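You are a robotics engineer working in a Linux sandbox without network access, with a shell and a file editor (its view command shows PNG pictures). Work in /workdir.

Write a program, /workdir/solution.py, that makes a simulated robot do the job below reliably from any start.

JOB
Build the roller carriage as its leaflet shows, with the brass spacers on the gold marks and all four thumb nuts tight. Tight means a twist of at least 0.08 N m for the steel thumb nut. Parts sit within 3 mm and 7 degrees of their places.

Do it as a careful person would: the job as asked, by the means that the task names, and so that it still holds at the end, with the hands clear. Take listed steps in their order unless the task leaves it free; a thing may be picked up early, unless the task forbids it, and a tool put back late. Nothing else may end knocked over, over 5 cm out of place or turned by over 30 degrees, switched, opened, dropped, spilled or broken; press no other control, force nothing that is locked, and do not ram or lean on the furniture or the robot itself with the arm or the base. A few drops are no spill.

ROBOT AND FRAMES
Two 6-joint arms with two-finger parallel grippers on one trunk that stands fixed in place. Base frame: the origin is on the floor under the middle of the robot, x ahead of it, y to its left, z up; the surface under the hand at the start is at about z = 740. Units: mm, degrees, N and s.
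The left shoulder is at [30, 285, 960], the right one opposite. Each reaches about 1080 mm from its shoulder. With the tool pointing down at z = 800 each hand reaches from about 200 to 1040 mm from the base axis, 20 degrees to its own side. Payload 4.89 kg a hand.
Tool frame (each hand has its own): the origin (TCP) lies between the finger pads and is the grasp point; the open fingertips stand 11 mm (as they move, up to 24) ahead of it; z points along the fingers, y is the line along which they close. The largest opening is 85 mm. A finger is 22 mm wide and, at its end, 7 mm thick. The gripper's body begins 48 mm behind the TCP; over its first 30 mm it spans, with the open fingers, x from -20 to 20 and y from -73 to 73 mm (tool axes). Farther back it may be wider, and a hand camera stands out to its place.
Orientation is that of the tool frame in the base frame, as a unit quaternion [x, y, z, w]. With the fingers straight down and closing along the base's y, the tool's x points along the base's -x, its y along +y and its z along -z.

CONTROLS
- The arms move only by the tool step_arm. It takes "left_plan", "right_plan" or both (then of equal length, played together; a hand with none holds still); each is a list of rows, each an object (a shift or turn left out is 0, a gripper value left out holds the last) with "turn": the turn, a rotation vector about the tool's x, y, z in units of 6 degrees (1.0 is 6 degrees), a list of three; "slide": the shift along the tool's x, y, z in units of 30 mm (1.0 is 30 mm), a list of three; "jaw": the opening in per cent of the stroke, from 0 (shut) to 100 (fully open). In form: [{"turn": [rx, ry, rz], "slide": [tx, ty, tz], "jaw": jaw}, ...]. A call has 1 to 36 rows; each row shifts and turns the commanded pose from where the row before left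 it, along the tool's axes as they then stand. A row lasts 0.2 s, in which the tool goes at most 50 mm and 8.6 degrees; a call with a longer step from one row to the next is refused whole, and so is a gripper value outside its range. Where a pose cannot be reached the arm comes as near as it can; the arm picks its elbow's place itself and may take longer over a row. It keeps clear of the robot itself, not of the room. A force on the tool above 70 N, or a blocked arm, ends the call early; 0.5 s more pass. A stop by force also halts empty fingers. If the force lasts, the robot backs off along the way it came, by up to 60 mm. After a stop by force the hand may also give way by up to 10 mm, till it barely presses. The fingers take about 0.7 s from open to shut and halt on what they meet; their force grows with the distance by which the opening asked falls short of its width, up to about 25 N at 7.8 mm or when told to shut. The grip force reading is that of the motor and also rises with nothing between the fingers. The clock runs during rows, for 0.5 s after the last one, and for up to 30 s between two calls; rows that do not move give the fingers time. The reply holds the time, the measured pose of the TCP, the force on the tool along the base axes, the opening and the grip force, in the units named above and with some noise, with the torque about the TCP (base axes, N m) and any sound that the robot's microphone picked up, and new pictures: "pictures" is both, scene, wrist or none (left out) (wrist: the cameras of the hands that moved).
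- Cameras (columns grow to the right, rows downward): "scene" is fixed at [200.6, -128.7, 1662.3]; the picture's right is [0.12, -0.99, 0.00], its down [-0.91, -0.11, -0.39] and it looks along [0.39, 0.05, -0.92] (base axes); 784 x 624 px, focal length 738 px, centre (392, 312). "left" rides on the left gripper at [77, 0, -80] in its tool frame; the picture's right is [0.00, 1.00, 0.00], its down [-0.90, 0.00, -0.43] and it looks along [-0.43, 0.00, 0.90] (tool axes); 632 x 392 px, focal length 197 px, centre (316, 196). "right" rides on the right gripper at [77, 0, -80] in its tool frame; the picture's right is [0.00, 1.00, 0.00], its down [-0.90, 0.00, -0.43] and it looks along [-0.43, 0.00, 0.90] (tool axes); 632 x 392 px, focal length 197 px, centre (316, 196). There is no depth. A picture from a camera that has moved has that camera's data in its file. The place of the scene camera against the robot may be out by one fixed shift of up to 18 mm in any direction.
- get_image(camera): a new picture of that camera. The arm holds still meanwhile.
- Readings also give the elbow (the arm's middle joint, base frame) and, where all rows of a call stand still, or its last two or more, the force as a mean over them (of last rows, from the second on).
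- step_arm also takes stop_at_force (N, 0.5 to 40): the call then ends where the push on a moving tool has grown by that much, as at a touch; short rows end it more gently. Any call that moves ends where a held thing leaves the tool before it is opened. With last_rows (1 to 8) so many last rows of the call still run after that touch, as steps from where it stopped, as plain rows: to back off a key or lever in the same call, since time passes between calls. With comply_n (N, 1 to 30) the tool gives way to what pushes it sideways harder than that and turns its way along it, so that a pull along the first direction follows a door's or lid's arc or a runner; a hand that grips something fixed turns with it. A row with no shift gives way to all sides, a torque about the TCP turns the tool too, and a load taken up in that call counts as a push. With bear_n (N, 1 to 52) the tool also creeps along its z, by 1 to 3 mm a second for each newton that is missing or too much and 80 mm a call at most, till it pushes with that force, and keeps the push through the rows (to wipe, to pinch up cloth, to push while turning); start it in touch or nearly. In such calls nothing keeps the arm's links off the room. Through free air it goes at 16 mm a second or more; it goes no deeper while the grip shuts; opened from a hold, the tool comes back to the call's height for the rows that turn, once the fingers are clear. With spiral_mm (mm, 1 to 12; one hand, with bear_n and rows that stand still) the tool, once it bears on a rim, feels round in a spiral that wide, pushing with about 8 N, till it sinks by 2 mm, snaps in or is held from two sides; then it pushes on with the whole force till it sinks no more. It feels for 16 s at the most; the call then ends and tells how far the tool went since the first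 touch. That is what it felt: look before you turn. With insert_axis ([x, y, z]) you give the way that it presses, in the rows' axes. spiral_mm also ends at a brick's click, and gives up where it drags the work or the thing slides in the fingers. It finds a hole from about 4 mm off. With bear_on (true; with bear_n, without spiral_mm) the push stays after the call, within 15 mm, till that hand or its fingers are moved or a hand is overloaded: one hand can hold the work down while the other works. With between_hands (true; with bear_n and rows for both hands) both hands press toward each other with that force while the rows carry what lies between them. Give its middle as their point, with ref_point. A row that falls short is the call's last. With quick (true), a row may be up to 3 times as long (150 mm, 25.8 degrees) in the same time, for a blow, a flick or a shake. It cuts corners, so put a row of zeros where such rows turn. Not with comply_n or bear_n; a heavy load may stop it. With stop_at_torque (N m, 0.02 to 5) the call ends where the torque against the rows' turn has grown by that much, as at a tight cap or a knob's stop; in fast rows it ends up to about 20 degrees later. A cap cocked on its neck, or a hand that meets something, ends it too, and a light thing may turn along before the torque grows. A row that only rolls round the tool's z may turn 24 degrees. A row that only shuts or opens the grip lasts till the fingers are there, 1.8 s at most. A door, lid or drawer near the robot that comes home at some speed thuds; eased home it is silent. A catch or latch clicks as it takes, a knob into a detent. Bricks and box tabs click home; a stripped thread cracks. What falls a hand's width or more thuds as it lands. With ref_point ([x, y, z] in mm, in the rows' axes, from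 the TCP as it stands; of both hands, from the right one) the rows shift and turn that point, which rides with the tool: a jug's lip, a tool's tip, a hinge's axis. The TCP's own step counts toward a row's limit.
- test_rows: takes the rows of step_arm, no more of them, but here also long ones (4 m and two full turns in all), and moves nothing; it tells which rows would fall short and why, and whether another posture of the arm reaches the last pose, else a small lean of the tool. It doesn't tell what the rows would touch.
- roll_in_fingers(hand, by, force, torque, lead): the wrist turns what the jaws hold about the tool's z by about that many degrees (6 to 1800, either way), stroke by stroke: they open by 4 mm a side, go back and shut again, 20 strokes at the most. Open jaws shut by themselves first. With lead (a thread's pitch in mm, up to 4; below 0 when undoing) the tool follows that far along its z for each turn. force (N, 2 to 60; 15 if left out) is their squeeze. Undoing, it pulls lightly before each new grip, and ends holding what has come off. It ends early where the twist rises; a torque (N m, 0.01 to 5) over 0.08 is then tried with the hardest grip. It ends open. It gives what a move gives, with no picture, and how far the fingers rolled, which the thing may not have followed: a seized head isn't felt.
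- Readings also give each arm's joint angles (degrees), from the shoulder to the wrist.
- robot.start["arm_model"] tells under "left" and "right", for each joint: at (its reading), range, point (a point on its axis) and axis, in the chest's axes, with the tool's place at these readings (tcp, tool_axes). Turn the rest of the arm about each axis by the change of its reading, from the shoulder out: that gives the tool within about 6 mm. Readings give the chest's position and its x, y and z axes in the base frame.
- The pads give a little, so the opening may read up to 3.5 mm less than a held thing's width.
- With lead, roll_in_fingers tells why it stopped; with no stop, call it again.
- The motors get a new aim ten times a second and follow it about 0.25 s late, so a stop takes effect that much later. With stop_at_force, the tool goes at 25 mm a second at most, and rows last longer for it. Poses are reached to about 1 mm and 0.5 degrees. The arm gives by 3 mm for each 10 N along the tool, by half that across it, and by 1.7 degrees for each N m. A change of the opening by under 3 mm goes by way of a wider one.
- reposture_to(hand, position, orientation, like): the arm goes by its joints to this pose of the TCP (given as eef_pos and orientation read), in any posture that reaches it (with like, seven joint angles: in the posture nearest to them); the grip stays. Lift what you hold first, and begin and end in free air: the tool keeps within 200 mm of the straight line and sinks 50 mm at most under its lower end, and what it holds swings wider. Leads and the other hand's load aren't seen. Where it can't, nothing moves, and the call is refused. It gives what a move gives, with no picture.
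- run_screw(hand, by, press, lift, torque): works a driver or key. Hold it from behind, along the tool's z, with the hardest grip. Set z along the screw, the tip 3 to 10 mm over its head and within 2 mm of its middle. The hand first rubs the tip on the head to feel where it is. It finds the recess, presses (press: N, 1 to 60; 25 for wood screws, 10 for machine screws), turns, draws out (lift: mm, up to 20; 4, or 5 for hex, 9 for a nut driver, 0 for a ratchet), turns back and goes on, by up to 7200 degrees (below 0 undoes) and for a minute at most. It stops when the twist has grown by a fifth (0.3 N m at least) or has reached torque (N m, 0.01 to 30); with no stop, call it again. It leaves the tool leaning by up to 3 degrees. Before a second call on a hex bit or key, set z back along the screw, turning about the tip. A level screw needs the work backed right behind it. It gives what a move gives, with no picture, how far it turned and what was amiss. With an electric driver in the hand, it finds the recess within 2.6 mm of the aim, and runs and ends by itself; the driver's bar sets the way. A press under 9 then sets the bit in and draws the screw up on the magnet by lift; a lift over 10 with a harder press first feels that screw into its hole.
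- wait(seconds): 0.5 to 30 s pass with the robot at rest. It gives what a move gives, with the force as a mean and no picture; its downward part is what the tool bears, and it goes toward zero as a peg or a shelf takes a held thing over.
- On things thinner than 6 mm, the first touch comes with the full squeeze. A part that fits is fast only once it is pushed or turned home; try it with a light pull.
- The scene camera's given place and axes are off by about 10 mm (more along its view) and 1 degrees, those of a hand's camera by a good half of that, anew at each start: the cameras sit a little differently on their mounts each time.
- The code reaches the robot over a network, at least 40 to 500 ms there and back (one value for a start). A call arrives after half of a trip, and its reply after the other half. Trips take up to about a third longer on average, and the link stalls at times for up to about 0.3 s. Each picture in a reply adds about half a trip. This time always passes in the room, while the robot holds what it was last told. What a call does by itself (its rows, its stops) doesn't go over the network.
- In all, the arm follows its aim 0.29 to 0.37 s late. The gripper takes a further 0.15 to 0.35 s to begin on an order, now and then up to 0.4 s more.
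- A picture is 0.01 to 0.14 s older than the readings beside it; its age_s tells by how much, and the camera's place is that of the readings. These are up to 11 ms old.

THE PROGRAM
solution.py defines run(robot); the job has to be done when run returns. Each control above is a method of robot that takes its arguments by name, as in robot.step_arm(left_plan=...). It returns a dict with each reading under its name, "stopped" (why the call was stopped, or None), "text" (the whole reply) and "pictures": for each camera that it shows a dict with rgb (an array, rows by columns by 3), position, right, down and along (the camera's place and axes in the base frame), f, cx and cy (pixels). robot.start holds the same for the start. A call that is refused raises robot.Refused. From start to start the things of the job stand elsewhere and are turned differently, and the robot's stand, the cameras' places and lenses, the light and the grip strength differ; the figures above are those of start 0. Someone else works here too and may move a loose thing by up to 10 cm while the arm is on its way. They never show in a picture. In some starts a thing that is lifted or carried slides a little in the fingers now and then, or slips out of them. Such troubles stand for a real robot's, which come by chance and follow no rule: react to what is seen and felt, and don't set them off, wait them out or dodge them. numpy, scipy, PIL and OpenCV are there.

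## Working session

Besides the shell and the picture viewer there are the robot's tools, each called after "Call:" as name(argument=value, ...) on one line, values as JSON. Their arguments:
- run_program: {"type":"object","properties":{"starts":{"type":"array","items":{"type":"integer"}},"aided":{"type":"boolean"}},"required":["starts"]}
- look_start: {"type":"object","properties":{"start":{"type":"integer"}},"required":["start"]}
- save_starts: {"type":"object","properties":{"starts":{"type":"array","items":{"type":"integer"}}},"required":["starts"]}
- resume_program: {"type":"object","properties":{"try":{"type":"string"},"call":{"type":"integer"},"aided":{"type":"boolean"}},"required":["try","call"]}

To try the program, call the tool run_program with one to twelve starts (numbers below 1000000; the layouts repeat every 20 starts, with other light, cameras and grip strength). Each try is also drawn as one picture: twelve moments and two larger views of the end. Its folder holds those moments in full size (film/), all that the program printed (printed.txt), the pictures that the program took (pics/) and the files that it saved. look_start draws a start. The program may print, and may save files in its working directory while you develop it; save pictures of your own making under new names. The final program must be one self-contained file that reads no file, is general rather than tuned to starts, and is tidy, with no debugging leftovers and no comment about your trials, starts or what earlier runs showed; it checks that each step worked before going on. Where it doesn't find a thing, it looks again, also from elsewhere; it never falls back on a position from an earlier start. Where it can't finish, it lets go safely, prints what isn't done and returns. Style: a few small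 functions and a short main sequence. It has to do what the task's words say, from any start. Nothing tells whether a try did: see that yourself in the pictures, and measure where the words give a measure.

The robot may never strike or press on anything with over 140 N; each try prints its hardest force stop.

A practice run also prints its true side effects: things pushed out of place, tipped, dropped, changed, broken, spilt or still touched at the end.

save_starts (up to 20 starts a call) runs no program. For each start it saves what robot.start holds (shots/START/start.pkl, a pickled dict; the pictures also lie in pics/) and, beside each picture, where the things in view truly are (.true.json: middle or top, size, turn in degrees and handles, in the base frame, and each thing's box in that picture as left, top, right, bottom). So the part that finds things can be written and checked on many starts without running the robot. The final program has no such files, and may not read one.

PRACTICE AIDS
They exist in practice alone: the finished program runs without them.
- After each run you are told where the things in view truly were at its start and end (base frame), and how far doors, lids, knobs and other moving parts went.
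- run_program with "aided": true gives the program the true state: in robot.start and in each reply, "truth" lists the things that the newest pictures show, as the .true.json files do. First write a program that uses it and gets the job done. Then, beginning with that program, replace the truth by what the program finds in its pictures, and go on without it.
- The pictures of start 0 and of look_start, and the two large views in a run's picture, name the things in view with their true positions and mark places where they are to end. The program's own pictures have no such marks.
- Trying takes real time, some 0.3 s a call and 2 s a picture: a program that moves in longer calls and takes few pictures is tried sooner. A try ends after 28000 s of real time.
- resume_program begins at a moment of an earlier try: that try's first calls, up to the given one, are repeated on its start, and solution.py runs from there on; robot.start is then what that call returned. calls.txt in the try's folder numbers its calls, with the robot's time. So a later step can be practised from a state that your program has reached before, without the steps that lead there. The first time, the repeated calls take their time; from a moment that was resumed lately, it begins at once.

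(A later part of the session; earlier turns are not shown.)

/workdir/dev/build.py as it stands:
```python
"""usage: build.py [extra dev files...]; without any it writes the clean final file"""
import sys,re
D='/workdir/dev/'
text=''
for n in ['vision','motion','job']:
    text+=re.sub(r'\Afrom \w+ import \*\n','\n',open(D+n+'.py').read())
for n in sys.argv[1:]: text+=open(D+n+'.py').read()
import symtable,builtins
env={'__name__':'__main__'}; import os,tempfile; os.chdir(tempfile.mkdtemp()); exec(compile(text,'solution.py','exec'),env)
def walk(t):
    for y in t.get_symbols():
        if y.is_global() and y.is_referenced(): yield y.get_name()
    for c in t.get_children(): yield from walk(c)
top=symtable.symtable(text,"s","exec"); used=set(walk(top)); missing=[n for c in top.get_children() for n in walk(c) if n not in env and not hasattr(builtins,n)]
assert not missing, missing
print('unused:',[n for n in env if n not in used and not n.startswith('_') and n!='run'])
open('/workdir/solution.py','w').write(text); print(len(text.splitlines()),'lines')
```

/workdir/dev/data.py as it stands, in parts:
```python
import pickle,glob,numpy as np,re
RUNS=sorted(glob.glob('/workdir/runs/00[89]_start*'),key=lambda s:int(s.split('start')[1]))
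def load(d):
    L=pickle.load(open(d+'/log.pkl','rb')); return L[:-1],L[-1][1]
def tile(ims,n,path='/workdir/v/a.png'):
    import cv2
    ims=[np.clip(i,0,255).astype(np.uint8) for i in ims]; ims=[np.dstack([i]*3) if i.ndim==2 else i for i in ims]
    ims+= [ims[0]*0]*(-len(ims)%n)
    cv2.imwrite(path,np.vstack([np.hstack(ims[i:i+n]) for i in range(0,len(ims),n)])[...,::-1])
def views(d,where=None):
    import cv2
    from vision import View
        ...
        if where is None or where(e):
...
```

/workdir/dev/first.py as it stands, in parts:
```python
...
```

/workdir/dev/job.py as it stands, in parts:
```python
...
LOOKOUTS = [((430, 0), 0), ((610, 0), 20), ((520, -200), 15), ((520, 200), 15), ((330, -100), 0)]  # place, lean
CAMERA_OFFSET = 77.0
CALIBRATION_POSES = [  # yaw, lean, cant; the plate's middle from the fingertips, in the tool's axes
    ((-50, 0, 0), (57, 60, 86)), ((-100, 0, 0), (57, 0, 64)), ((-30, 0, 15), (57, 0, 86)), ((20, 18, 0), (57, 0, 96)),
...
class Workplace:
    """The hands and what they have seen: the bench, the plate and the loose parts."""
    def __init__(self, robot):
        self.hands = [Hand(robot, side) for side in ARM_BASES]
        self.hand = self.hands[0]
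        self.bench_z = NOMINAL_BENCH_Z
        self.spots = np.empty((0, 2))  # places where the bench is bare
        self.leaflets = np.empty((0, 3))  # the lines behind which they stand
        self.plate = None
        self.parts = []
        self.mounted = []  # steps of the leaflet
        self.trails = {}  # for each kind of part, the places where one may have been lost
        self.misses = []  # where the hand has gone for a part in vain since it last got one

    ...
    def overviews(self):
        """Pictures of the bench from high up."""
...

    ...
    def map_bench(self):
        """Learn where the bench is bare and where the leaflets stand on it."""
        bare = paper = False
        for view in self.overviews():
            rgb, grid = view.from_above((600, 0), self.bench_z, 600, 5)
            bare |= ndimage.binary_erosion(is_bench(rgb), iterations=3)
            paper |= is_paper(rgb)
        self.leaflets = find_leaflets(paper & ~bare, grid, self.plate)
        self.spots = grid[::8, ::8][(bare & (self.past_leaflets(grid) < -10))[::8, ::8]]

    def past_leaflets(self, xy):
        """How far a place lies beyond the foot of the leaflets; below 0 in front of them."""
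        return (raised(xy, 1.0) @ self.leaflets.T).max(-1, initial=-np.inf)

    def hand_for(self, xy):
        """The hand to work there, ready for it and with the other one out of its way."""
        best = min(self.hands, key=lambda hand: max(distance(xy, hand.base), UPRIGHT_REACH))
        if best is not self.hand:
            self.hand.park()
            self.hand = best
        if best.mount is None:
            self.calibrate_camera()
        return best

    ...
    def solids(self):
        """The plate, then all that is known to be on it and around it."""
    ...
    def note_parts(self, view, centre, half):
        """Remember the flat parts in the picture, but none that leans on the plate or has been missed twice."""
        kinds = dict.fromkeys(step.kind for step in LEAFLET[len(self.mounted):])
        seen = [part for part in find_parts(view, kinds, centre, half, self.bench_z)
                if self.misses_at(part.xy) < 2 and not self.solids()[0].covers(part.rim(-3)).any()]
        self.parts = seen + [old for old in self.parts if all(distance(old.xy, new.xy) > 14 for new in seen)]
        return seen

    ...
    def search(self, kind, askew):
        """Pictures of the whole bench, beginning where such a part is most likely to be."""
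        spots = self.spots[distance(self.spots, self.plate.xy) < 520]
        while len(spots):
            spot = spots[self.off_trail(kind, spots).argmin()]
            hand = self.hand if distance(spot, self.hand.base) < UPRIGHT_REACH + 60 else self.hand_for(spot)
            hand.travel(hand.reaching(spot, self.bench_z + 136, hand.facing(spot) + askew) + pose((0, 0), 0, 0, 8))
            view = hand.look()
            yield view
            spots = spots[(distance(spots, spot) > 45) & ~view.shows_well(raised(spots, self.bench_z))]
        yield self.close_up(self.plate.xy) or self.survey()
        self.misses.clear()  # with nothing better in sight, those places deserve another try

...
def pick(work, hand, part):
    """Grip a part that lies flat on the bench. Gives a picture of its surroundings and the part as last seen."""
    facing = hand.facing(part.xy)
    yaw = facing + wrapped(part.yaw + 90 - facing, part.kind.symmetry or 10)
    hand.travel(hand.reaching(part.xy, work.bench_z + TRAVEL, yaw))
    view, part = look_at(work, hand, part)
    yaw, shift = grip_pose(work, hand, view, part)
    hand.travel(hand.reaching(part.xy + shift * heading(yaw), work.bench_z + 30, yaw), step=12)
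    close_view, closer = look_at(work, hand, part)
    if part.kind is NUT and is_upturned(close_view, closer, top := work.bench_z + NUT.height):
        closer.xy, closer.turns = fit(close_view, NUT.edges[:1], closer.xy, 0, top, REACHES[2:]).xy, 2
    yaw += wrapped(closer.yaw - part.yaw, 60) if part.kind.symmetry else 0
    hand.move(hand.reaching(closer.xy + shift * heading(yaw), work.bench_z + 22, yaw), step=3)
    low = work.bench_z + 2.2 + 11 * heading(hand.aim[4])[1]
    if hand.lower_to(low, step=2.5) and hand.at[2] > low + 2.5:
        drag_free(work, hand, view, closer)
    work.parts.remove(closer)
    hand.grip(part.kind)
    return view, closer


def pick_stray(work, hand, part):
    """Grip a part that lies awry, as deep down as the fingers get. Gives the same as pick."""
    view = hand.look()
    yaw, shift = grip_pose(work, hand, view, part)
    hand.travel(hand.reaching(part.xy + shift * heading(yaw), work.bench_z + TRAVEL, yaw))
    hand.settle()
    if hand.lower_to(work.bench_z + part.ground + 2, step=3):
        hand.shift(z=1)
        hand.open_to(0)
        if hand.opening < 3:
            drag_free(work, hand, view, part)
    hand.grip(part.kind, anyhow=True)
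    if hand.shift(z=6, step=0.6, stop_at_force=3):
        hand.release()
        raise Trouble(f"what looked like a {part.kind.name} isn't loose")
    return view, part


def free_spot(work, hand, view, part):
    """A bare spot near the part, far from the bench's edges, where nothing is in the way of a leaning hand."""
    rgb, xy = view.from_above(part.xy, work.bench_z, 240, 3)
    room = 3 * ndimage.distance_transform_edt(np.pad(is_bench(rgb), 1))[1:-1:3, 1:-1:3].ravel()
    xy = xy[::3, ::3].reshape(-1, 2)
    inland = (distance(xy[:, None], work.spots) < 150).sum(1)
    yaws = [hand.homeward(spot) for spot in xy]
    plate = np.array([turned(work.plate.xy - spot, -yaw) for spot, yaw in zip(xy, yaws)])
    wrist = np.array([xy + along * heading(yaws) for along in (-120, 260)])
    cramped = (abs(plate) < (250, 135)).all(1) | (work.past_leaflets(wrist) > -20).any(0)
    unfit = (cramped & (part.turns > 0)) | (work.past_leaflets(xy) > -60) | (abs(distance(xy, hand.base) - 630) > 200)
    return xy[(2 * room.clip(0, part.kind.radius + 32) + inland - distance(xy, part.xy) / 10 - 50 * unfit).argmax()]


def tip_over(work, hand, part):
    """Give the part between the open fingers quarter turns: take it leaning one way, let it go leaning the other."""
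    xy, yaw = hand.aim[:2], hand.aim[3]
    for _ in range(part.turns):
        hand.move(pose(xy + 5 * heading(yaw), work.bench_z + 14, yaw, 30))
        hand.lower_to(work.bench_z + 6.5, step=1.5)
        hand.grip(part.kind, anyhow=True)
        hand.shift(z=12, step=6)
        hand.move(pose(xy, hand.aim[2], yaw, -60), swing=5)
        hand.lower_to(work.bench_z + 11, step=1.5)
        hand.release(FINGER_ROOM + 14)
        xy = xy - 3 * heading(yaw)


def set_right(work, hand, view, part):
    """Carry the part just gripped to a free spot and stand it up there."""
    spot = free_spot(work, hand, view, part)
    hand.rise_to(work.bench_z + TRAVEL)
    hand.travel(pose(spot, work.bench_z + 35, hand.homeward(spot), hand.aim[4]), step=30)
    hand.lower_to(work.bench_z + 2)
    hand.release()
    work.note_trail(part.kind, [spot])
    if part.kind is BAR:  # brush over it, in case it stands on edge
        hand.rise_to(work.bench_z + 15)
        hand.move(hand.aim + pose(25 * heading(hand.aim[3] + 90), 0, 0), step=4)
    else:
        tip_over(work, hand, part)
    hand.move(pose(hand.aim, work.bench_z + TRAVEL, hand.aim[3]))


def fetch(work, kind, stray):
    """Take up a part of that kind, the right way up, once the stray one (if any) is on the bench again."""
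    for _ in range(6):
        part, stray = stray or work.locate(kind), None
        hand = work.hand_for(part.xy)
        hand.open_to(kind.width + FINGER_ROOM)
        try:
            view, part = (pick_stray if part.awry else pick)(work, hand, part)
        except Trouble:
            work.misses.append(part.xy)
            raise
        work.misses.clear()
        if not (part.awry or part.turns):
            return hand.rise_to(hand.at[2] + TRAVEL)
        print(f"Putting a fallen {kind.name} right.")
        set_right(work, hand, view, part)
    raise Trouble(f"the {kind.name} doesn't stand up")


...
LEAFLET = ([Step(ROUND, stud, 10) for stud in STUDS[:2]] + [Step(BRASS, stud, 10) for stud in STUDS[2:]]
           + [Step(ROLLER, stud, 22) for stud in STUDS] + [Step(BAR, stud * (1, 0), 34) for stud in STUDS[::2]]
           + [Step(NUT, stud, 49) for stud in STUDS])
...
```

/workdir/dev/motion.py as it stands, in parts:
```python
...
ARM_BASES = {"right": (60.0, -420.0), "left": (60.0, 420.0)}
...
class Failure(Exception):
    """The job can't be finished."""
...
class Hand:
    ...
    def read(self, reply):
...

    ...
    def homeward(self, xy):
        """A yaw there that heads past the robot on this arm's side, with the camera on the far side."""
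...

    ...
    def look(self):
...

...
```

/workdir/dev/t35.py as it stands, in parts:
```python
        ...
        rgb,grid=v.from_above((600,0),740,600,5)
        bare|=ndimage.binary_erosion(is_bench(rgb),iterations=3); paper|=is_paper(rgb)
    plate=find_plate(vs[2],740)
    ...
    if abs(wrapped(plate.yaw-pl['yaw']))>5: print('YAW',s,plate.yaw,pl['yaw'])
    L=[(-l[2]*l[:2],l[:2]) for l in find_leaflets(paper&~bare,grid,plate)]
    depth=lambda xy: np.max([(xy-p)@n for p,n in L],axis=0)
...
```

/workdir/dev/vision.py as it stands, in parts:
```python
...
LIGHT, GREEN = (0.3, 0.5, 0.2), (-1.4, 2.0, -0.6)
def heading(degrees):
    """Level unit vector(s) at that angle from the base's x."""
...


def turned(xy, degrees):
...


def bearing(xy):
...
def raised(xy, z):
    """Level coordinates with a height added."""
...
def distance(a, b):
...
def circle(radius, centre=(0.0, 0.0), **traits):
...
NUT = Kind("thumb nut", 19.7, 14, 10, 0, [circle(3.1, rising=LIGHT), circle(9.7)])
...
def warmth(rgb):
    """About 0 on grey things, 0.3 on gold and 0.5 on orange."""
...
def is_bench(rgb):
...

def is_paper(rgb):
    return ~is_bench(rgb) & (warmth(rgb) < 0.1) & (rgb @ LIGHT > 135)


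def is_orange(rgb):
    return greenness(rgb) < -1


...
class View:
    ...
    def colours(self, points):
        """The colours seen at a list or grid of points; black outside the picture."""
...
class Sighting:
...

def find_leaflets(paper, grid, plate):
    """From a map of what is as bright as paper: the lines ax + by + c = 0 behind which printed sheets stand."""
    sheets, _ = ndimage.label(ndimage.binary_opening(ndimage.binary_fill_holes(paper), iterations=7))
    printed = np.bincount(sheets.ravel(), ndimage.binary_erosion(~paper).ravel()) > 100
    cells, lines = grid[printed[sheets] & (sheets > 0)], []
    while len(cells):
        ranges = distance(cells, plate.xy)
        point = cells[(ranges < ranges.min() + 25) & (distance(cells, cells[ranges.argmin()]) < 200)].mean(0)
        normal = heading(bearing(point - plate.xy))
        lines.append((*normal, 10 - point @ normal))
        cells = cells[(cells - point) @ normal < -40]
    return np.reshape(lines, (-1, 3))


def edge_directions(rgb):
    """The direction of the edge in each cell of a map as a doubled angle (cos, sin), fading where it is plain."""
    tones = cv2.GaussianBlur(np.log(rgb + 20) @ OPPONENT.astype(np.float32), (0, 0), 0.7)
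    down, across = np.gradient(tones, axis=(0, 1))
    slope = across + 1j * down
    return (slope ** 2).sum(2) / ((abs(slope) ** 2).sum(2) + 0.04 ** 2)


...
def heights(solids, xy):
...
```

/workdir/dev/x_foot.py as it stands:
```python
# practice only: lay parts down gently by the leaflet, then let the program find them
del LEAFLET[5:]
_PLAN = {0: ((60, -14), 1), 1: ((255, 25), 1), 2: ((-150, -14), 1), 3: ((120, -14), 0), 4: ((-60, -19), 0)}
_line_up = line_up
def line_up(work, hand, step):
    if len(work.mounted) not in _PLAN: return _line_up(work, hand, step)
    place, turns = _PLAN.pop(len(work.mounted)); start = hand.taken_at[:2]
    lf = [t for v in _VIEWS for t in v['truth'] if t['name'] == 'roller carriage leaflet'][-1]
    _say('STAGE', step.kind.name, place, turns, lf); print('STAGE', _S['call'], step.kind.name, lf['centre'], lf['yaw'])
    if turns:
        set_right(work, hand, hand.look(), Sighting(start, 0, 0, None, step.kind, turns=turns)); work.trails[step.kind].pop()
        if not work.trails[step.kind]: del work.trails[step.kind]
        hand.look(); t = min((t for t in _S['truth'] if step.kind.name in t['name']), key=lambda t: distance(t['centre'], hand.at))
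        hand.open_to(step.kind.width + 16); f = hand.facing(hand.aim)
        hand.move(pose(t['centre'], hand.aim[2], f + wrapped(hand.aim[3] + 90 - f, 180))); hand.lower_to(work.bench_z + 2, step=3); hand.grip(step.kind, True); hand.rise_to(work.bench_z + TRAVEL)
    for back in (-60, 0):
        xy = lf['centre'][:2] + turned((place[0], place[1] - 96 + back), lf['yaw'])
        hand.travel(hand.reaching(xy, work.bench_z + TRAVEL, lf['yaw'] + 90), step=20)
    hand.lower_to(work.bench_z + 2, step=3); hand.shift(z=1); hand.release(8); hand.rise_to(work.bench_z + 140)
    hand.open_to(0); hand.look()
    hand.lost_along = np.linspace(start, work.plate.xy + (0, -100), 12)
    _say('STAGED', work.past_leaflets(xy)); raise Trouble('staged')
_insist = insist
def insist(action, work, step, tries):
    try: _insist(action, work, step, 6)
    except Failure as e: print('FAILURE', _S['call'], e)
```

```bash
cd /workdir; python3 - <<'E'
def rep(a,b):
    global s
    assert s.count(a)==1,a
    s=s.replace(a,b)
p='dev/job.py'; s=open(p).read()
rep('''CAMERA_OFFSET = 77.0
''','''MAP_CELL = 5
MAP = np.stack(np.meshgrid(np.arange(0.0, 1201, MAP_CELL), np.arange(-600.0, 601, MAP_CELL)), axis=-1)
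CAMERA_OFFSET = 77.0
''')
rep('''        self.spots = np.empty((0, 2))  # places where the bench is bare
''','''        self.bare = np.zeros(MAP.shape[:2], bool)  # where the bench has been seen
''')
a=s.index('        bare = paper = False'); b=s.index('    def past_leaflets')
s=s[:a]+'''        paper = False
        for view in self.overviews():
            rgb = view.colours(raised(MAP, self.bench_z))
            self.bare |= ndimage.binary_erosion(is_bench(rgb))
            paper |= is_paper(rgb)
        self.leaflets = find_leaflets(paper & ~self.bare, MAP, self.plate)

'''+s[b:]
rep('''    def hand_for(self, xy):''','''    def spots(self, least_room, spacing):
        """Bare places in front of the leaflets, and how much room there is around each."""
        free = self.bare & (self.past_leaflets(MAP) < 0) & (distance(MAP, self.plate.xy) < 540)
        free[free] = heights(self.solids(), MAP[free]) == 0
        every = (slice(None, None, spacing // MAP_CELL),) * 2
        room = MAP_CELL * ndimage.distance_transform_edt(free)[every]
        return MAP[every][room >= least_room], room[room >= least_room]

    def hand_for(self, xy):''')
rep('''        self.parts = seen + [old''','''        near = distance(MAP, view.eye) < 200
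        self.bare |= near & ndimage.binary_erosion(is_bench(view.colours(raised(MAP, self.bench_z))))
        self.parts = seen + [old''')
rep('''        spots = self.spots[distance(self.spots, self.plate.xy) < 520]
''','''        spots, _ = self.spots(least_room=15, spacing=40)
''')
a=s.index('def free_spot'); b=s.index('def tip_over')
s=s[:a]+'''def free_spot(work, hand, part):
    """A bare spot near the part, far from the bench's edges, where nothing is in the way of a leaning hand."""
    xy, room = work.spots(least_room=20, spacing=20)
    inland = (distance(xy[:, None], xy) < 150).sum(1) / 4
    yaws = [hand.homeward(spot) for spot in xy]
    plate = np.array([turned(work.plate.xy - spot, -yaw) for spot, yaw in zip(xy, yaws)])
    wrist = np.array([xy + along * heading(yaws) for along in (-120, 260)])
    cramped = (part.turns > 0) & ((abs(plate) < (240, 125)).all(1) | (work.past_leaflets(wrist) > -20).any(0))
    awkward = (work.past_leaflets(xy) > -60) | (abs(distance(xy, hand.base) - 630) > 200)
    merit = 3 * room.clip(0, part.kind.radius + 27) + inland - distance(xy, part.xy) / 10
    return xy[(merit - 60 * awkward - 300 * cramped).argmax()]


'''+s[b:]
rep('''Gives a picture of its surroundings and the part as last seen.''','''Gives the part as last seen.''')
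rep('''    return view, closer
''','''    return closer
''')
rep(''' as deep down as the fingers get. Gives the same as pick.''',''' as deep down as the fingers get. Gives the part.''')
rep('''isn't loose")
    return view, part''','''isn't loose")
    return part''')
rep('def set_right(work, hand, view, part)','def set_right(work, hand, part)')
rep('free_spot(work, hand, view, part)','free_spot(work, hand, part)')
rep('view, part = (pick_stray if','part = (pick_stray if')
rep('set_right(work, hand, view, part)','set_right(work, hand, part)')
open(p,'w').write(s)
for f in ('x_foot','x_stage'):
    s=open(f'dev/{f}.py').read().replace('set_right(work, hand, hand.look(), ','set_right(work, hand, ').replace('del LEAFLET[5:]\n','')
    if f=='x_foot': s=s.replace('    try: _insist(','    if len(work.mounted) >= 5: raise Failure("enough")\n    try: _insist(')
    open(f'dev/{f}.py','w').write(s)
E
cat > dev/t38.py <<'E'
import sys,glob,time
from job import *
from data import views,tile
class H(Hand):
    def __init__(s,side): s.base=np.array(ARM_BASES[side])
ims=[]
for d in sorted(sum((glob.glob(f'/workdir/runs/{r}_*') for r in sys.argv[1:]),[])):
    es=list(views(d.split('/')[-1],lambda e:'map_bench' in e['stack']))
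    w=Workplace.__new__(Workplace); w.bench_z=es[0]['bench_z']; w.plate=Sighting(*es[0]['plate'],1,0); w.parts=[]; w.mounted=[]; w.bare=np.zeros(MAP.shape[:2],bool)
    w.overviews=lambda:[e['view'] for e in es]; w.map_bench()
    im=np.dstack([w.bare*0,w.bare*150,(w.past_leaflets(MAP)>0)*160]).astype(np.uint8)
    P=lambda q:tuple(((q-MAP[0,0])/5).round().astype(int))
    for q in w.spots(15,40)[0]: cv2.circle(im,P(q),1,(255,255,255),-1)
    xy,room=w.spots(20,20); o=[]
    for side,c in (('right',(255,0,0)),('left',(255,255,0))):
        t=time.time(); h=H(side); q=free_spot(w,h,Sighting(w.plate.xy,0,0,0,NUT,True,0,1))
        cv2.circle(im,P(q),3,c,-1); cv2.line(im,P(q-120*heading(h.homeward(q))),P(q+260*heading(h.homeward(q))),c)
        o+=[side,int(room[distance(xy,q).argmin()]),int(distance(q,h.base)),int(w.past_leaflets(q))]
    print(d[-8:],o,round(time.time()-t,1)); ims.append(im)
tile(ims,5)
E
python3 dev/t38.py 033 034
```

```text
start213 ['right', 44, 728, -154, 'left', 44, 511, -154] 0.0
start217 ['right', 67, 709, -245, 'left', 67, 549, -245] 0.0Traceback (most recent call last):
  File "/workdir/dev/t38.py", line 18, in <module>
    o+=[side,int(room[distance(xy,q).argmin()]),int(distance(q,h.base)),int(w.past_leaflets(q))]
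                                                                        ~~~^^^^^^^^^^^^^^^^^^^^
OverflowError: cannot convert float infinity to integer
```

View /workdir/v/a.png

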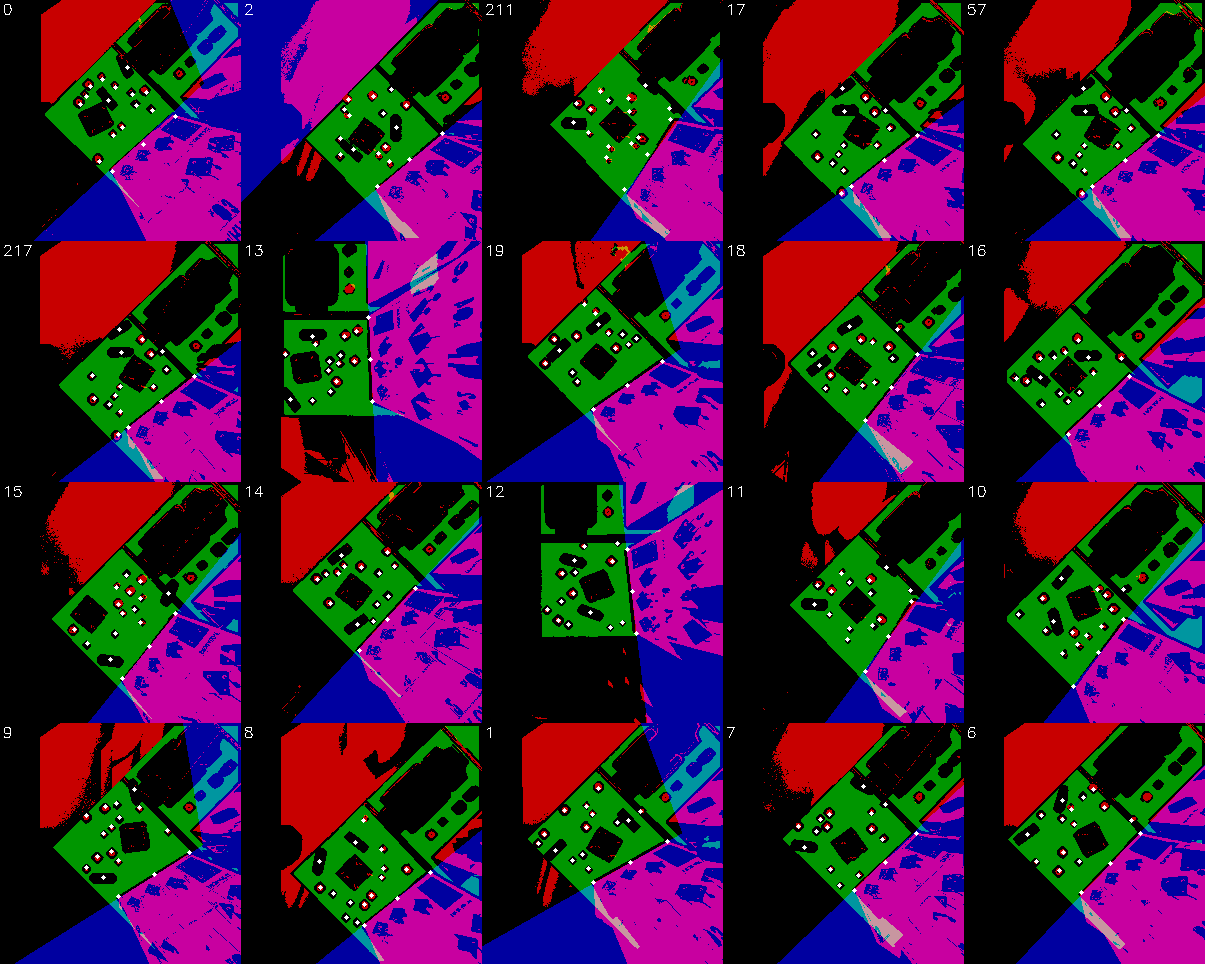

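```bash
cd /workdir; python3 - <<'E'
def rep(a,b):
    global s
    assert s.count(a)==1,a
    s=s.replace(a,b)
p='dev/vision.py'; s=open(p).read()
a=s.index('def find_leaflets'); b=s.index('def edge_directions')
s=s[:a]+'''def printed_sheets(rgb):
    """Where a map shows large sheets of paper. Their print tells them from the floor."""
    paper = ~is_bench(rgb) & (warmth(rgb) < 0.1) & (rgb @ LIGHT > 135)
    sheets, _ = ndimage.label(ndimage.binary_opening(ndimage.binary_fill_holes(paper), iterations=7))
    return (sheets > 0) & (np.bincount(sheets.ravel(), ndimage.binary_erosion(~paper).ravel()) > 100)[sheets]


def fences(xy, inside):
    """Lines ax + by + c = 0 that fence those places off from a point, where ax + by + c is below 0."""
    lines = []
    while len(xy):
        ranges = distance(xy, inside)
        post = xy[(ranges < ranges.min() + 25) & (distance(xy, xy[ranges.argmin()]) < 200)].mean(0)
        normal = heading(bearing(post - inside))
        lines.append((*normal, 10 - post @ normal))
        xy = xy[(xy - post) @ normal < -40]
    return np.reshape(lines, (-1, 3))


'''+s[b:]
a=s.index('def is_paper'); b=s.index('def is_orange'); s=s[:a]+s[b:]
open(p,'w').write(s)
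p='dev/job.py'; s=open(p).read()
rep("paper |= is_paper(rgb)","paper |= printed_sheets(rgb)")
rep("find_leaflets(paper & ~self.bare, MAP, self.plate)","fences(MAP[paper & ~ndimage.binary_dilation(self.bare)], self.plate.xy)")
open(p,'w').write(s)
s=open('dev/t35.py').read()
rep("paper|=is_paper(rgb)","paper|=printed_sheets(rgb)")
rep("find_leaflets(paper&~bare,grid,plate)","fences(grid[paper&~bare],plate.xy)")
open('dev/t35.py','w').write(s)
E
python3 dev/t35.py; python3 dev/t38.py 033 034
```

```text
99 [[   1. -429. -455. -481. -164.]
 [   1.  -10.  -11.  -14. -108.]
 [   1.   -1.   -2.   -3.  -65.]
 [   2.   10.    6.    5.  -35.]
 [   3.   19.   20.   26.    8.]]
[[   0.    0.    2.   14.   20.   26.  -70.]
 [   2.    2.    2. -429. -455. -481.  -26.]
 [  11.  211.    1.  -11.  -22.  -33.  -67.]
 [  17.   17.    1.   11.    7.    3.    8.]
 [  17.   57.    1.    0.    4.    8.   -4.]
 [  17.  217.    1.    2.    2.    2.   -1.]]
start213 ['right', 44, 728, -155, 'left', 44, 511, -155] 0.0
start217 ['right', 67, 709, -248, 'left', 67, 549, -248] 0.0
_start79 ['right', 39, 761, -135, 'left', 50, 581, -281] 0.0
_start86 ['right', 45, 594, -252, 'left', 45, 622, -252] 0.0
_start88 ['right', 41, 812, -205, 'left', 40, 742, -192] 0.0
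_start92 ['right', 38, 496, -308, 'left', 38, 644, -308] 0.1
```

View /workdir/v/a.png

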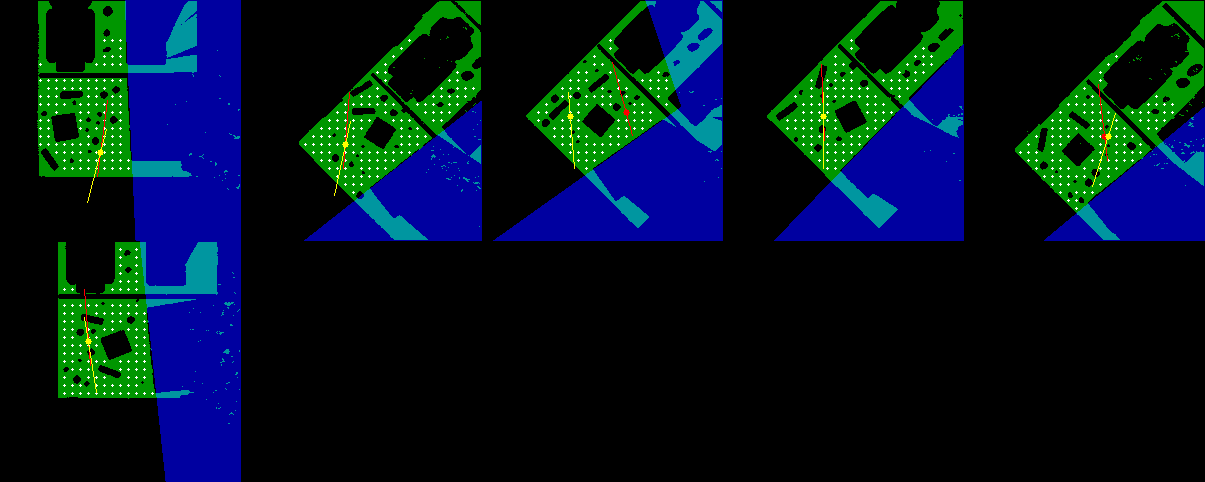

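```bash
cd /workdir; python3 dev/build.py hooks x_notight x_foot
```

```text
unused: []
1280 lines
```

Call:
run_program(starts=[79,88,86,92], aided=true)

```text
start 79: the program ran to its end; ended at 1226 s after 529 calls; force stops 0; side effects: none; picture: runs/035_start79/film.png
truly, at the start (base frame, mm): black carriage plate middle [579.0, 1.0, 770.0], turned 131.0 degrees; round spacer middle [509.0, -287.0, 746.0], turned 26.0 degrees; white guide roller middle [361.0, -108.0, 746.0], turned 155.0 degrees; round spacer middle [730.0, -83.0, 746.0], turned -132.0 degrees; white guide roller middle [316.0, 12.0, 746.0], turned -174.0 degrees; brass spacer middle [698.0, -134.0, 746.0], turned 161.0 degrees; white guide roller middle [666.0, -65.0, 746.0], turned 139.0 degrees; brass spacer middle [768.0, -113.0, 746.0], turned -66.0 degrees; white guide roller middle [472.0, -123.0, 746.0], turned 73.0 degrees; orange bridge bar middle [383.0, -54.0, 744.0], turned -133.0 degrees; orange bridge bar middle [579.0, -184.0, 744.0], turned 51.0 degrees; steel thumb nut middle [451.0, 57.0, 747.0], turned -84.0 degrees; steel thumb nut middle [629.0, -142.0, 747.0], turned 81.0 degrees; steel thumb nut middle [475.0, 101.0, 747.0], turned -123.0 degrees; steel thumb nut middle [565.0, -241.0, 747.0], turned -56.0 degrees; roller carriage leaflet middle [781.0, 197.0, 873.0], turned -35.0 degrees
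truly, at the end (base frame, mm): black carriage plate middle [579.0, 1.0, 770.0], turned 131.0 degrees; round spacer middle [631.0, 1.0, 756.0], turned 112.0 degrees; white guide roller middle [361.0, -108.0, 746.0], turned 155.0 degrees; round spacer middle [973.0, 22.0, 748.0], turned -128.0 degrees; white guide roller middle [631.0, 1.0, 768.0], turned 167.0 degrees; brass spacer middle [526.0, 1.0, 756.0], turned -49.0 degrees; white guide roller middle [666.0, 137.0, 746.0], turned 162.0 degrees; brass spacer middle [587.0, 53.0, 756.0], turned -49.0 degrees; white guide roller middle [472.0, -123.0, 746.0], turned 73.0 degrees; orange bridge bar middle [383.0, -54.0, 744.0], turned -133.0 degrees; orange bridge bar middle [579.0, -184.0, 744.0], turned 51.0 degrees; steel thumb nut middle [451.0, 57.0, 747.0], turned -84.0 degrees; steel thumb nut middle [629.0, -142.0, 747.0], turned 81.0 degrees; steel thumb nut middle [475.0, 101.0, 747.0], turned -123.0 degrees; steel thumb nut middle [565.0, -241.0, 747.0], turned -56.0 degrees
truly, parts that move: flat spares box right front ear turns from 90 (shut) to 0 (open) degrees: -0 at the start, -0 to -0 on the way, -0 at the end; flat spares box inner wall turns from 90 (shut) to 0 (open) degrees: 0 at the start, 0 to 0 on the way, 0 at the end; door lever turns from 0 (shut) to 40 (open) degrees: -0 at the start, -0 to -0 on the way, -0 at the end; flat spares box left front ear turns from 90 (shut) to 0 (open) degrees: -0 at the start, -0 to -0 on the way, -0 at the end
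STAGE 52 round spacer [781.0, 197.0, 873.0] -35.0
Trying again: staged.
Putting a fallen round spacer right.
Putting a fallen round spacer right.
STAGE 189 round spacer [781.0, 197.0, 873.0] -35.0
Trying again: staged.
Trying again: the round spacer had to be drawn clear.
Putting a fallen round spacer right.
Trying again: the part has slipped out of the fingers.
FAILURE 320 no round spacer is to be seen within reach
STAGE 331 brass spacer [781.0, 197.0, 873.0] -35.0
Trying again: staged.
Putting a fallen brass spacer right.
Putting a fallen brass spacer right.
STAGE 440 brass spacer [781.0, 197.0, 873.0] -35.0
Trying again: staged.
STAGE 495 guide roller [781.0, 197.0, 873.0] -35.0
Trying again: staged.
Stopped: enough. Not done: guide roller, guide roller, guide roller, bridge bar, bridge bar, thumb nut, thumb nut, thumb nut, thumb nut.
calls 529 rt 1791

start 88: the program ran to its end; ended at 1384 s after 575 calls; force stops 0; side effects: none; picture: runs/035_start88/film.png
truly, at the start (base frame, mm): black carriage plate middle [565.0, 145.0, 770.0], turned 43.0 degrees; round spacer middle [712.0, 123.0, 746.0], turned -40.0 degrees; white guide roller middle [396.0, 222.0, 746.0], turned 167.0 degrees; round spacer middle [700.0, 168.0, 746.0], turned 163.0 degrees; white guide roller middle [617.0, 306.0, 746.0], turned -28.0 degrees; brass spacer middle [526.0, 369.0, 746.0], turned 85.0 degrees; white guide roller middle [827.0, 129.0, 746.0], turned 106.0 degrees; brass spacer middle [582.0, 393.0, 746.0], turned -164.0 degrees; white guide roller middle [651.0, 259.0, 746.0], turned -35.0 degrees; orange bridge bar middle [390.0, 92.0, 744.0], turned 11.0 degrees; orange bridge bar middle [572.0, -3.0, 744.0], turned -54.0 degrees;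 steel thumb nut middle [702.0, 31.0, 747.0], turned -153.0 degrees; steel thumb nut middle [547.0, 293.0, 747.0], turned -127.0 degrees; steel thumb nut middle [458.0, 248.0, 747.0], turned 63.0 degrees; steel thumb nut middle [611.0, -114.0, 747.0], turned -13.0 degrees; flat spares box inner wall middle [756.0, -119.0, 741.0], turned to 0.0 degrees (shut 90.0, open 0.0)
truly, at the end (base frame, mm): black carriage plate middle [564.0, 147.0, 770.0], turned 43.0 degrees; round spacer middle [512.0, 154.0, 756.0], turned 168.0 degrees; white guide roller middle [396.0, 222.0, 746.0], turned 167.0 degrees; white guide roller middle [617.0, 306.0, 746.0], turned -28.0 degrees; brass spacer middle [562.0, 200.0, 756.0], turned -138.0 degrees; white guide roller middle [566.0, 95.0, 768.0], turned 79.0 degrees; brass spacer middle [616.0, 141.0, 756.0], turned 102.0 degrees; white guide roller middle [727.0, 319.0, 746.0], turned 32.0 degrees; orange bridge bar middle [390.0, 92.0, 744.0], turned 11.0 degrees; orange bridge bar middle [572.0, -3.0, 744.0], turned -54.0 degrees; steel thumb nut middle [702.0, 31.0, 747.0], turned -153.0 degrees; steel thumb nut middle [547.0, 293.0, 747.0], turned -127.0 degrees; steel thumb nut middle [458.0, 248.0, 747.0], turned 63.0 degrees; steel thumb nut middle [611.0, -114.0, 747.0], turned -13.0 degrees
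truly, parts that move: flat spares box inner wall turns from 90 (shut) to 0 (open) degrees: 0 at the start, 0 to 0 on the way, 0 at the end; flat spares box right front ear turns from 90 (shut) to 0 (open) degrees: -0 at the start, -0 to -0 on the way, -0 at the end; flat spares box left front ear turns from 90 (shut) to 0 (open) degrees: -0 at the start, -0 to -0 on the way, -0 at the end
STAGE 50 round spacer [840.0, 350.0, 873.0] -39.0
Trying again: staged.
Putting a fallen round spacer right.
Putting a fallen round spacer right.
Putting a fallen round spacer right.
STAGE 225 round spacer [840.0, 350.0, 873.0] -39.0
Trying again: staged.
Putting a fallen round spacer right.
STAGE 358 brass spacer [850.0, 363.0, 873.0] -43.0
Trying again: staged.
Putting a fallen brass spacer right.
Putting a fallen brass spacer right.
STAGE 484 brass spacer [850.0, 363.0, 873.0] -43.0
Trying again: staged.
STAGE 541 guide roller [850.0, 363.0, 873.0] -43.0
Trying again: staged.
Stopped: enough. Not done: guide roller, guide roller, guide roller, bridge bar, bridge bar, thumb nut, thumb nut, thumb nut, thumb nut.
calls 575 rt 1940

start 86: the program ran to its end; ended at 855 s after 374 calls; force stops 0; side effects: none; picture: runs/035_start86/film.png
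truly, at the start (base frame, mm): black carriage plate middle [632.0, -19.0, 770.0], turned -27.0 degrees; round spacer middle [362.0, 90.0, 746.0], turned 77.0 degrees; white guide roller middle [493.0, 43.0, 746.0], turned 106.0 degrees; round spacer middle [551.0, -94.0, 746.0], turned 20.0 degrees; white guide roller middle [473.0, 136.0, 746.0], turned 48.0 degrees; brass spacer middle [595.0, -228.0, 746.0], turned -98.0 degrees; white guide roller middle [645.0, -269.0, 746.0], turned 166.0 degrees; brass spacer middle [575.0, 91.0, 746.0], turned -40.0 degrees; white guide roller middle [700.0, -182.0, 746.0], turned 138.0 degrees; orange bridge bar middle [317.0, -46.0, 744.0], turned -126.0 degrees; orange bridge bar middle [489.0, -215.0, 744.0], turned -163.0 degrees; steel thumb nut middle [836.0, -117.0, 747.0], turned -118.0 degrees; steel thumb nut middle [387.0, -139.0, 747.0], turned -16.0 degrees; steel thumb nut middle [535.0, -172.0, 747.0], turned -35.0 degrees; steel thumb nut middle [489.0, -120.0, 747.0], turned 160.0 degrees; roller carriage leaflet middle [799.0, 166.0, 873.0], turned -45.0 degrees
truly, at the end (base frame, mm): black carriage plate middle [632.0, -19.0, 770.0], turned -27.0 degrees; white guide roller middle [675.0, 128.0, 746.0], turned 101.0 degrees; round spacer middle [619.0, 31.0, 756.0], turned 27.0 degrees; white guide roller middle [473.0, 136.0, 746.0], turned 48.0 degrees; brass spacer middle [680.0, 1.0, 756.0], turned -28.0 degrees; white guide roller middle [645.0, -269.0, 746.0], turned 166.0 degrees; brass spacer middle [644.0, -70.0, 756.0], turned 152.0 degrees; white guide roller middle [584.0, -40.0, 768.0], turned -89.0 degrees; orange bridge bar middle [317.0, -46.0, 744.0], turned -126.0 degrees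; orange bridge bar middle [489.0, -215.0, 744.0], turned -163.0 degrees; steel thumb nut middle [836.0, -117.0, 747.0], turned -118.0 degrees; steel thumb nut middle [387.0, -139.0, 747.0], turned -16.0 degrees; steel thumb nut middle [535.0, -172.0, 747.0], turned -35.0 degrees; steel thumb nut middle [489.0, -120.0, 747.0], turned 160.0 degrees
truly, parts that move: flat spares box right front ear turns from 90 (shut) to 0 (open) degrees: -0 at the start, -0 to -0 on the way, -0 at the end; flat spares box inner wall turns from 90 (shut) to 0 (open) degrees: 0 at the start, 0 to 0 on the way, 0 at the end; door lever turns from 0 (shut) to 40 (open) degrees: -0 at the start, -0 to -0 on the way, -0 at the end; flat spares box left front ear turns from 90 (shut) to 0 (open) degrees: -0 at the start, -0 to -0 on the way, -0 at the end
STAGE 50 round spacer [799.0, 166.0, 873.0] -45.0
Trying again: staged.
Putting a fallen round spacer right.
Putting a fallen round spacer right.
STAGE 164 round spacer [799.0, 166.0, 873.0] -45.0
Trying again: staged.
STAGE 229 brass spacer [799.0, 167.0, 873.0] -45.0
Trying again: staged.
STAGE 291 brass spacer [799.0, 167.0, 873.0] -45.0
Trying again: staged.
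STAGE 340 guide roller [799.0, 167.0, 873.0] -45.0
Trying again: staged.
Stopped: enough. Not done: guide roller, guide roller, guide roller, bridge bar, bridge bar, thumb nut, thumb nut, thumb nut, thumb nut.
calls 374 rt 1170

start 92: the program ran to its end; ended at 1169 s after 529 calls; force stops 0; side effects: none; picture: runs/035_start92/film.png
truly, at the start (base frame, mm): black carriage plate middle [575.0, -82.0, 770.0], turned -111.0 degrees; round spacer middle [702.0, 102.0, 746.0], turned 175.0 degrees; white guide roller middle [453.0, -45.0, 746.0], turned 62.0 degrees; round spacer middle [638.0, 124.0, 746.0], turned 117.0 degrees; white guide roller middle [382.0, 89.0, 746.0], turned 15.0 degrees; brass spacer middle [431.0, 111.0, 746.0], turned 74.0 degrees; white guide roller middle [400.0, -144.0, 746.0], turned -60.0 degrees; brass spacer middle [463.0, -151.0, 746.0], turned -32.0 degrees; white guide roller middle [649.0, -205.0, 746.0], turned 143.0 degrees; orange bridge bar middle [542.0, 50.0, 744.0], turned -69.0 degrees; orange bridge bar middle [458.0, -209.0, 744.0], turned -77.0 degrees; steel thumb nut middle [397.0, -7.0, 747.0], turned 128.0 degrees; steel thumb nut middle [326.0, 36.0, 747.0], turned -48.0 degrees; steel thumb nut middle [509.0, -281.0, 747.0], turned -121.0 degrees; steel thumb nut middle [677.0, -296.0, 747.0], turned 64.0 degrees; flat spares box inner wall middle [450.0, -369.0, 741.0], turned to 0.0 degrees (shut 90.0, open 0.0)
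truly, at the end (base frame, mm): black carriage plate middle [575.0, -82.0, 770.0], turned -111.0 degrees; round spacer middle [551.0, -36.0, 756.0], turned -157.0 degrees; white guide roller middle [550.0, -36.0, 768.0], turned 90.0 degrees; round spacer middle [625.0, -65.0, 756.0], turned 86.0 degrees; white guide roller middle [382.0, 89.0, 746.0], turned 15.0 degrees; brass spacer middle [526.0, -99.0, 756.0], turned -170.0 degrees; white guide roller middle [400.0, -144.0, 746.0], turned -60.0 degrees; brass spacer middle [601.0, -128.0, 756.0], turned 8.0 degrees; white guide roller middle [736.0, 6.0, 746.0], turned 119.0 degrees; orange bridge bar middle [542.0, 50.0, 744.0], turned -69.0 degrees; orange bridge bar middle [458.0, -209.0, 744.0], turned -77.0 degrees; steel thumb nut middle [395.0, -8.0, 747.0], turned 128.0 degrees; steel thumb nut middle [326.0, 36.0, 747.0], turned -48.0 degrees; steel thumb nut middle [509.0, -281.0, 747.0], turned -121.0 degrees; steel thumb nut middle [677.0, -296.0, 747.0], turned 64.0 degrees; flat spares box right front ear middle [355.0, -420.0, 741.0], turned to -0.0 degrees (shut 90.0, open 0.0)
truly, parts that move: flat spares box inner wall turns from 90 (shut) to 0 (open) degrees: 0 at the start, 0 to 0 on the way, 0 at the end; flat spares box left front ear turns from 90 (shut) to 0 (open) degrees: -0 at the start, -0 to -0 on the way, -0 at the end; flat spares box right front ear turns from 90 (shut) to 0 (open) degrees: -0 at the start, -0 to -0 on the way, -0 at the end
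STAGE 52 round spacer [844.0, -64.0, 873.0] -96.0
Trying again: staged.
Putting a fallen round spacer right.
Putting a fallen round spacer right.
STAGE 174 round spacer [844.0, -64.0, 873.0] -96.0
Trying again: staged.
Putting a fallen round spacer right.
Putting a fallen round spacer right.
Putting a fallen round spacer right.
STAGE 315 brass spacer [845.0, -63.0, 873.0] -95.0
Trying again: the part has slipped out of the fingers.
Trying again: the part has slipped out of the fingers.
Putting a fallen brass spacer right.
Trying again: the part has slipped out of the fingers.
Trying again: the brass spacer isn't as it was seen before.
Putting a fallen brass spacer right.
STAGE 448 brass spacer [845.0, -63.0, 873.0] -95.0
Trying again: staged.
STAGE 495 guide roller [845.0, -63.0, 873.0] -95.0
Trying again: staged.
Stopped: enough. Not done: guide roller, guide roller, guide roller, bridge bar, bridge bar, thumb nut, thumb nut, thumb nut, thumb nut.
calls 529 rt 1619
```

```bash
cd /workdir && wc -l dev/vision.py dev/motion.py dev/job.py && ls dev && cat dev/build.py
```

```text
  464 dev/vision.py
  164 dev/motion.py
  549 dev/job.py
 1177 total
base.py
build.py
cal0.py
cal1.py
cal2.py
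data.py
ev.sh
final_v1.py
final_v2.py
first.py
hooks.py
job.py
job_v1.py
layouts.pkl
lf.sh
lg.sh
look.py
motion.py
motion_v1.py
pics.py
sheet.py
sup.py
t1.py
t10.py
t11.py
t12.py
t13.py
t14.py
t15.py
t16.py
t17.py
t18.py
t19.py
t2.py
t20.py
t21.py
t22.py
t23.py
t24.py
t3.py
t30.py
t31.py
t32.py
t33.py
t34.py
t35.py
t36.py
t37.py
t38.py
t4.py
t5.py
t6.py
t7.py
t8.py
t9.py
vis0.py
vision.py
vision_old.py
x_feel.py
x_foot.py
x_motion.py
x_notight.py
x_probe.py
x_short.py
x_slid.py
x_stage.py
x_stats.py
x_tip.py
"""usage: build.py [extra dev files...]; without any it writes the clean final file"""
import sys,re
D='/workdir/dev/'
text=''
for n in ['vision','motion','job']:
    text+=re.sub(r'\Afrom \w+ import \*\n','\n',open(D+n+'.py').read())
for n in sys.argv[1:]: text+=open(D+n+'.py').read()
import symtable,builtins
env={'__name__':'__main__'}; import os,tempfile; os.chdir(tempfile.mkdtemp()); exec(compile(text,'solution.py','exec'),env)
def walk(t):
    for y in t.get_symbols():
        if y.is_global() and y.is_referenced(): yield y.get_name()
    for c in t.get_children(): yield from walk(c)
top=symtable.symtable(text,"s","exec"); used=set(walk(top)); missing=[n for c in top.get_children() for n in walk(c) if n not in env and not hasattr(builtins,n)]
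assert not missing, missing
print('unused:',[n for n in env if n not in used and not n.startswith('_') and n!='run'])
open('/workdir/solution.py','w').write(text); print(len(text.splitlines()),'lines')
```

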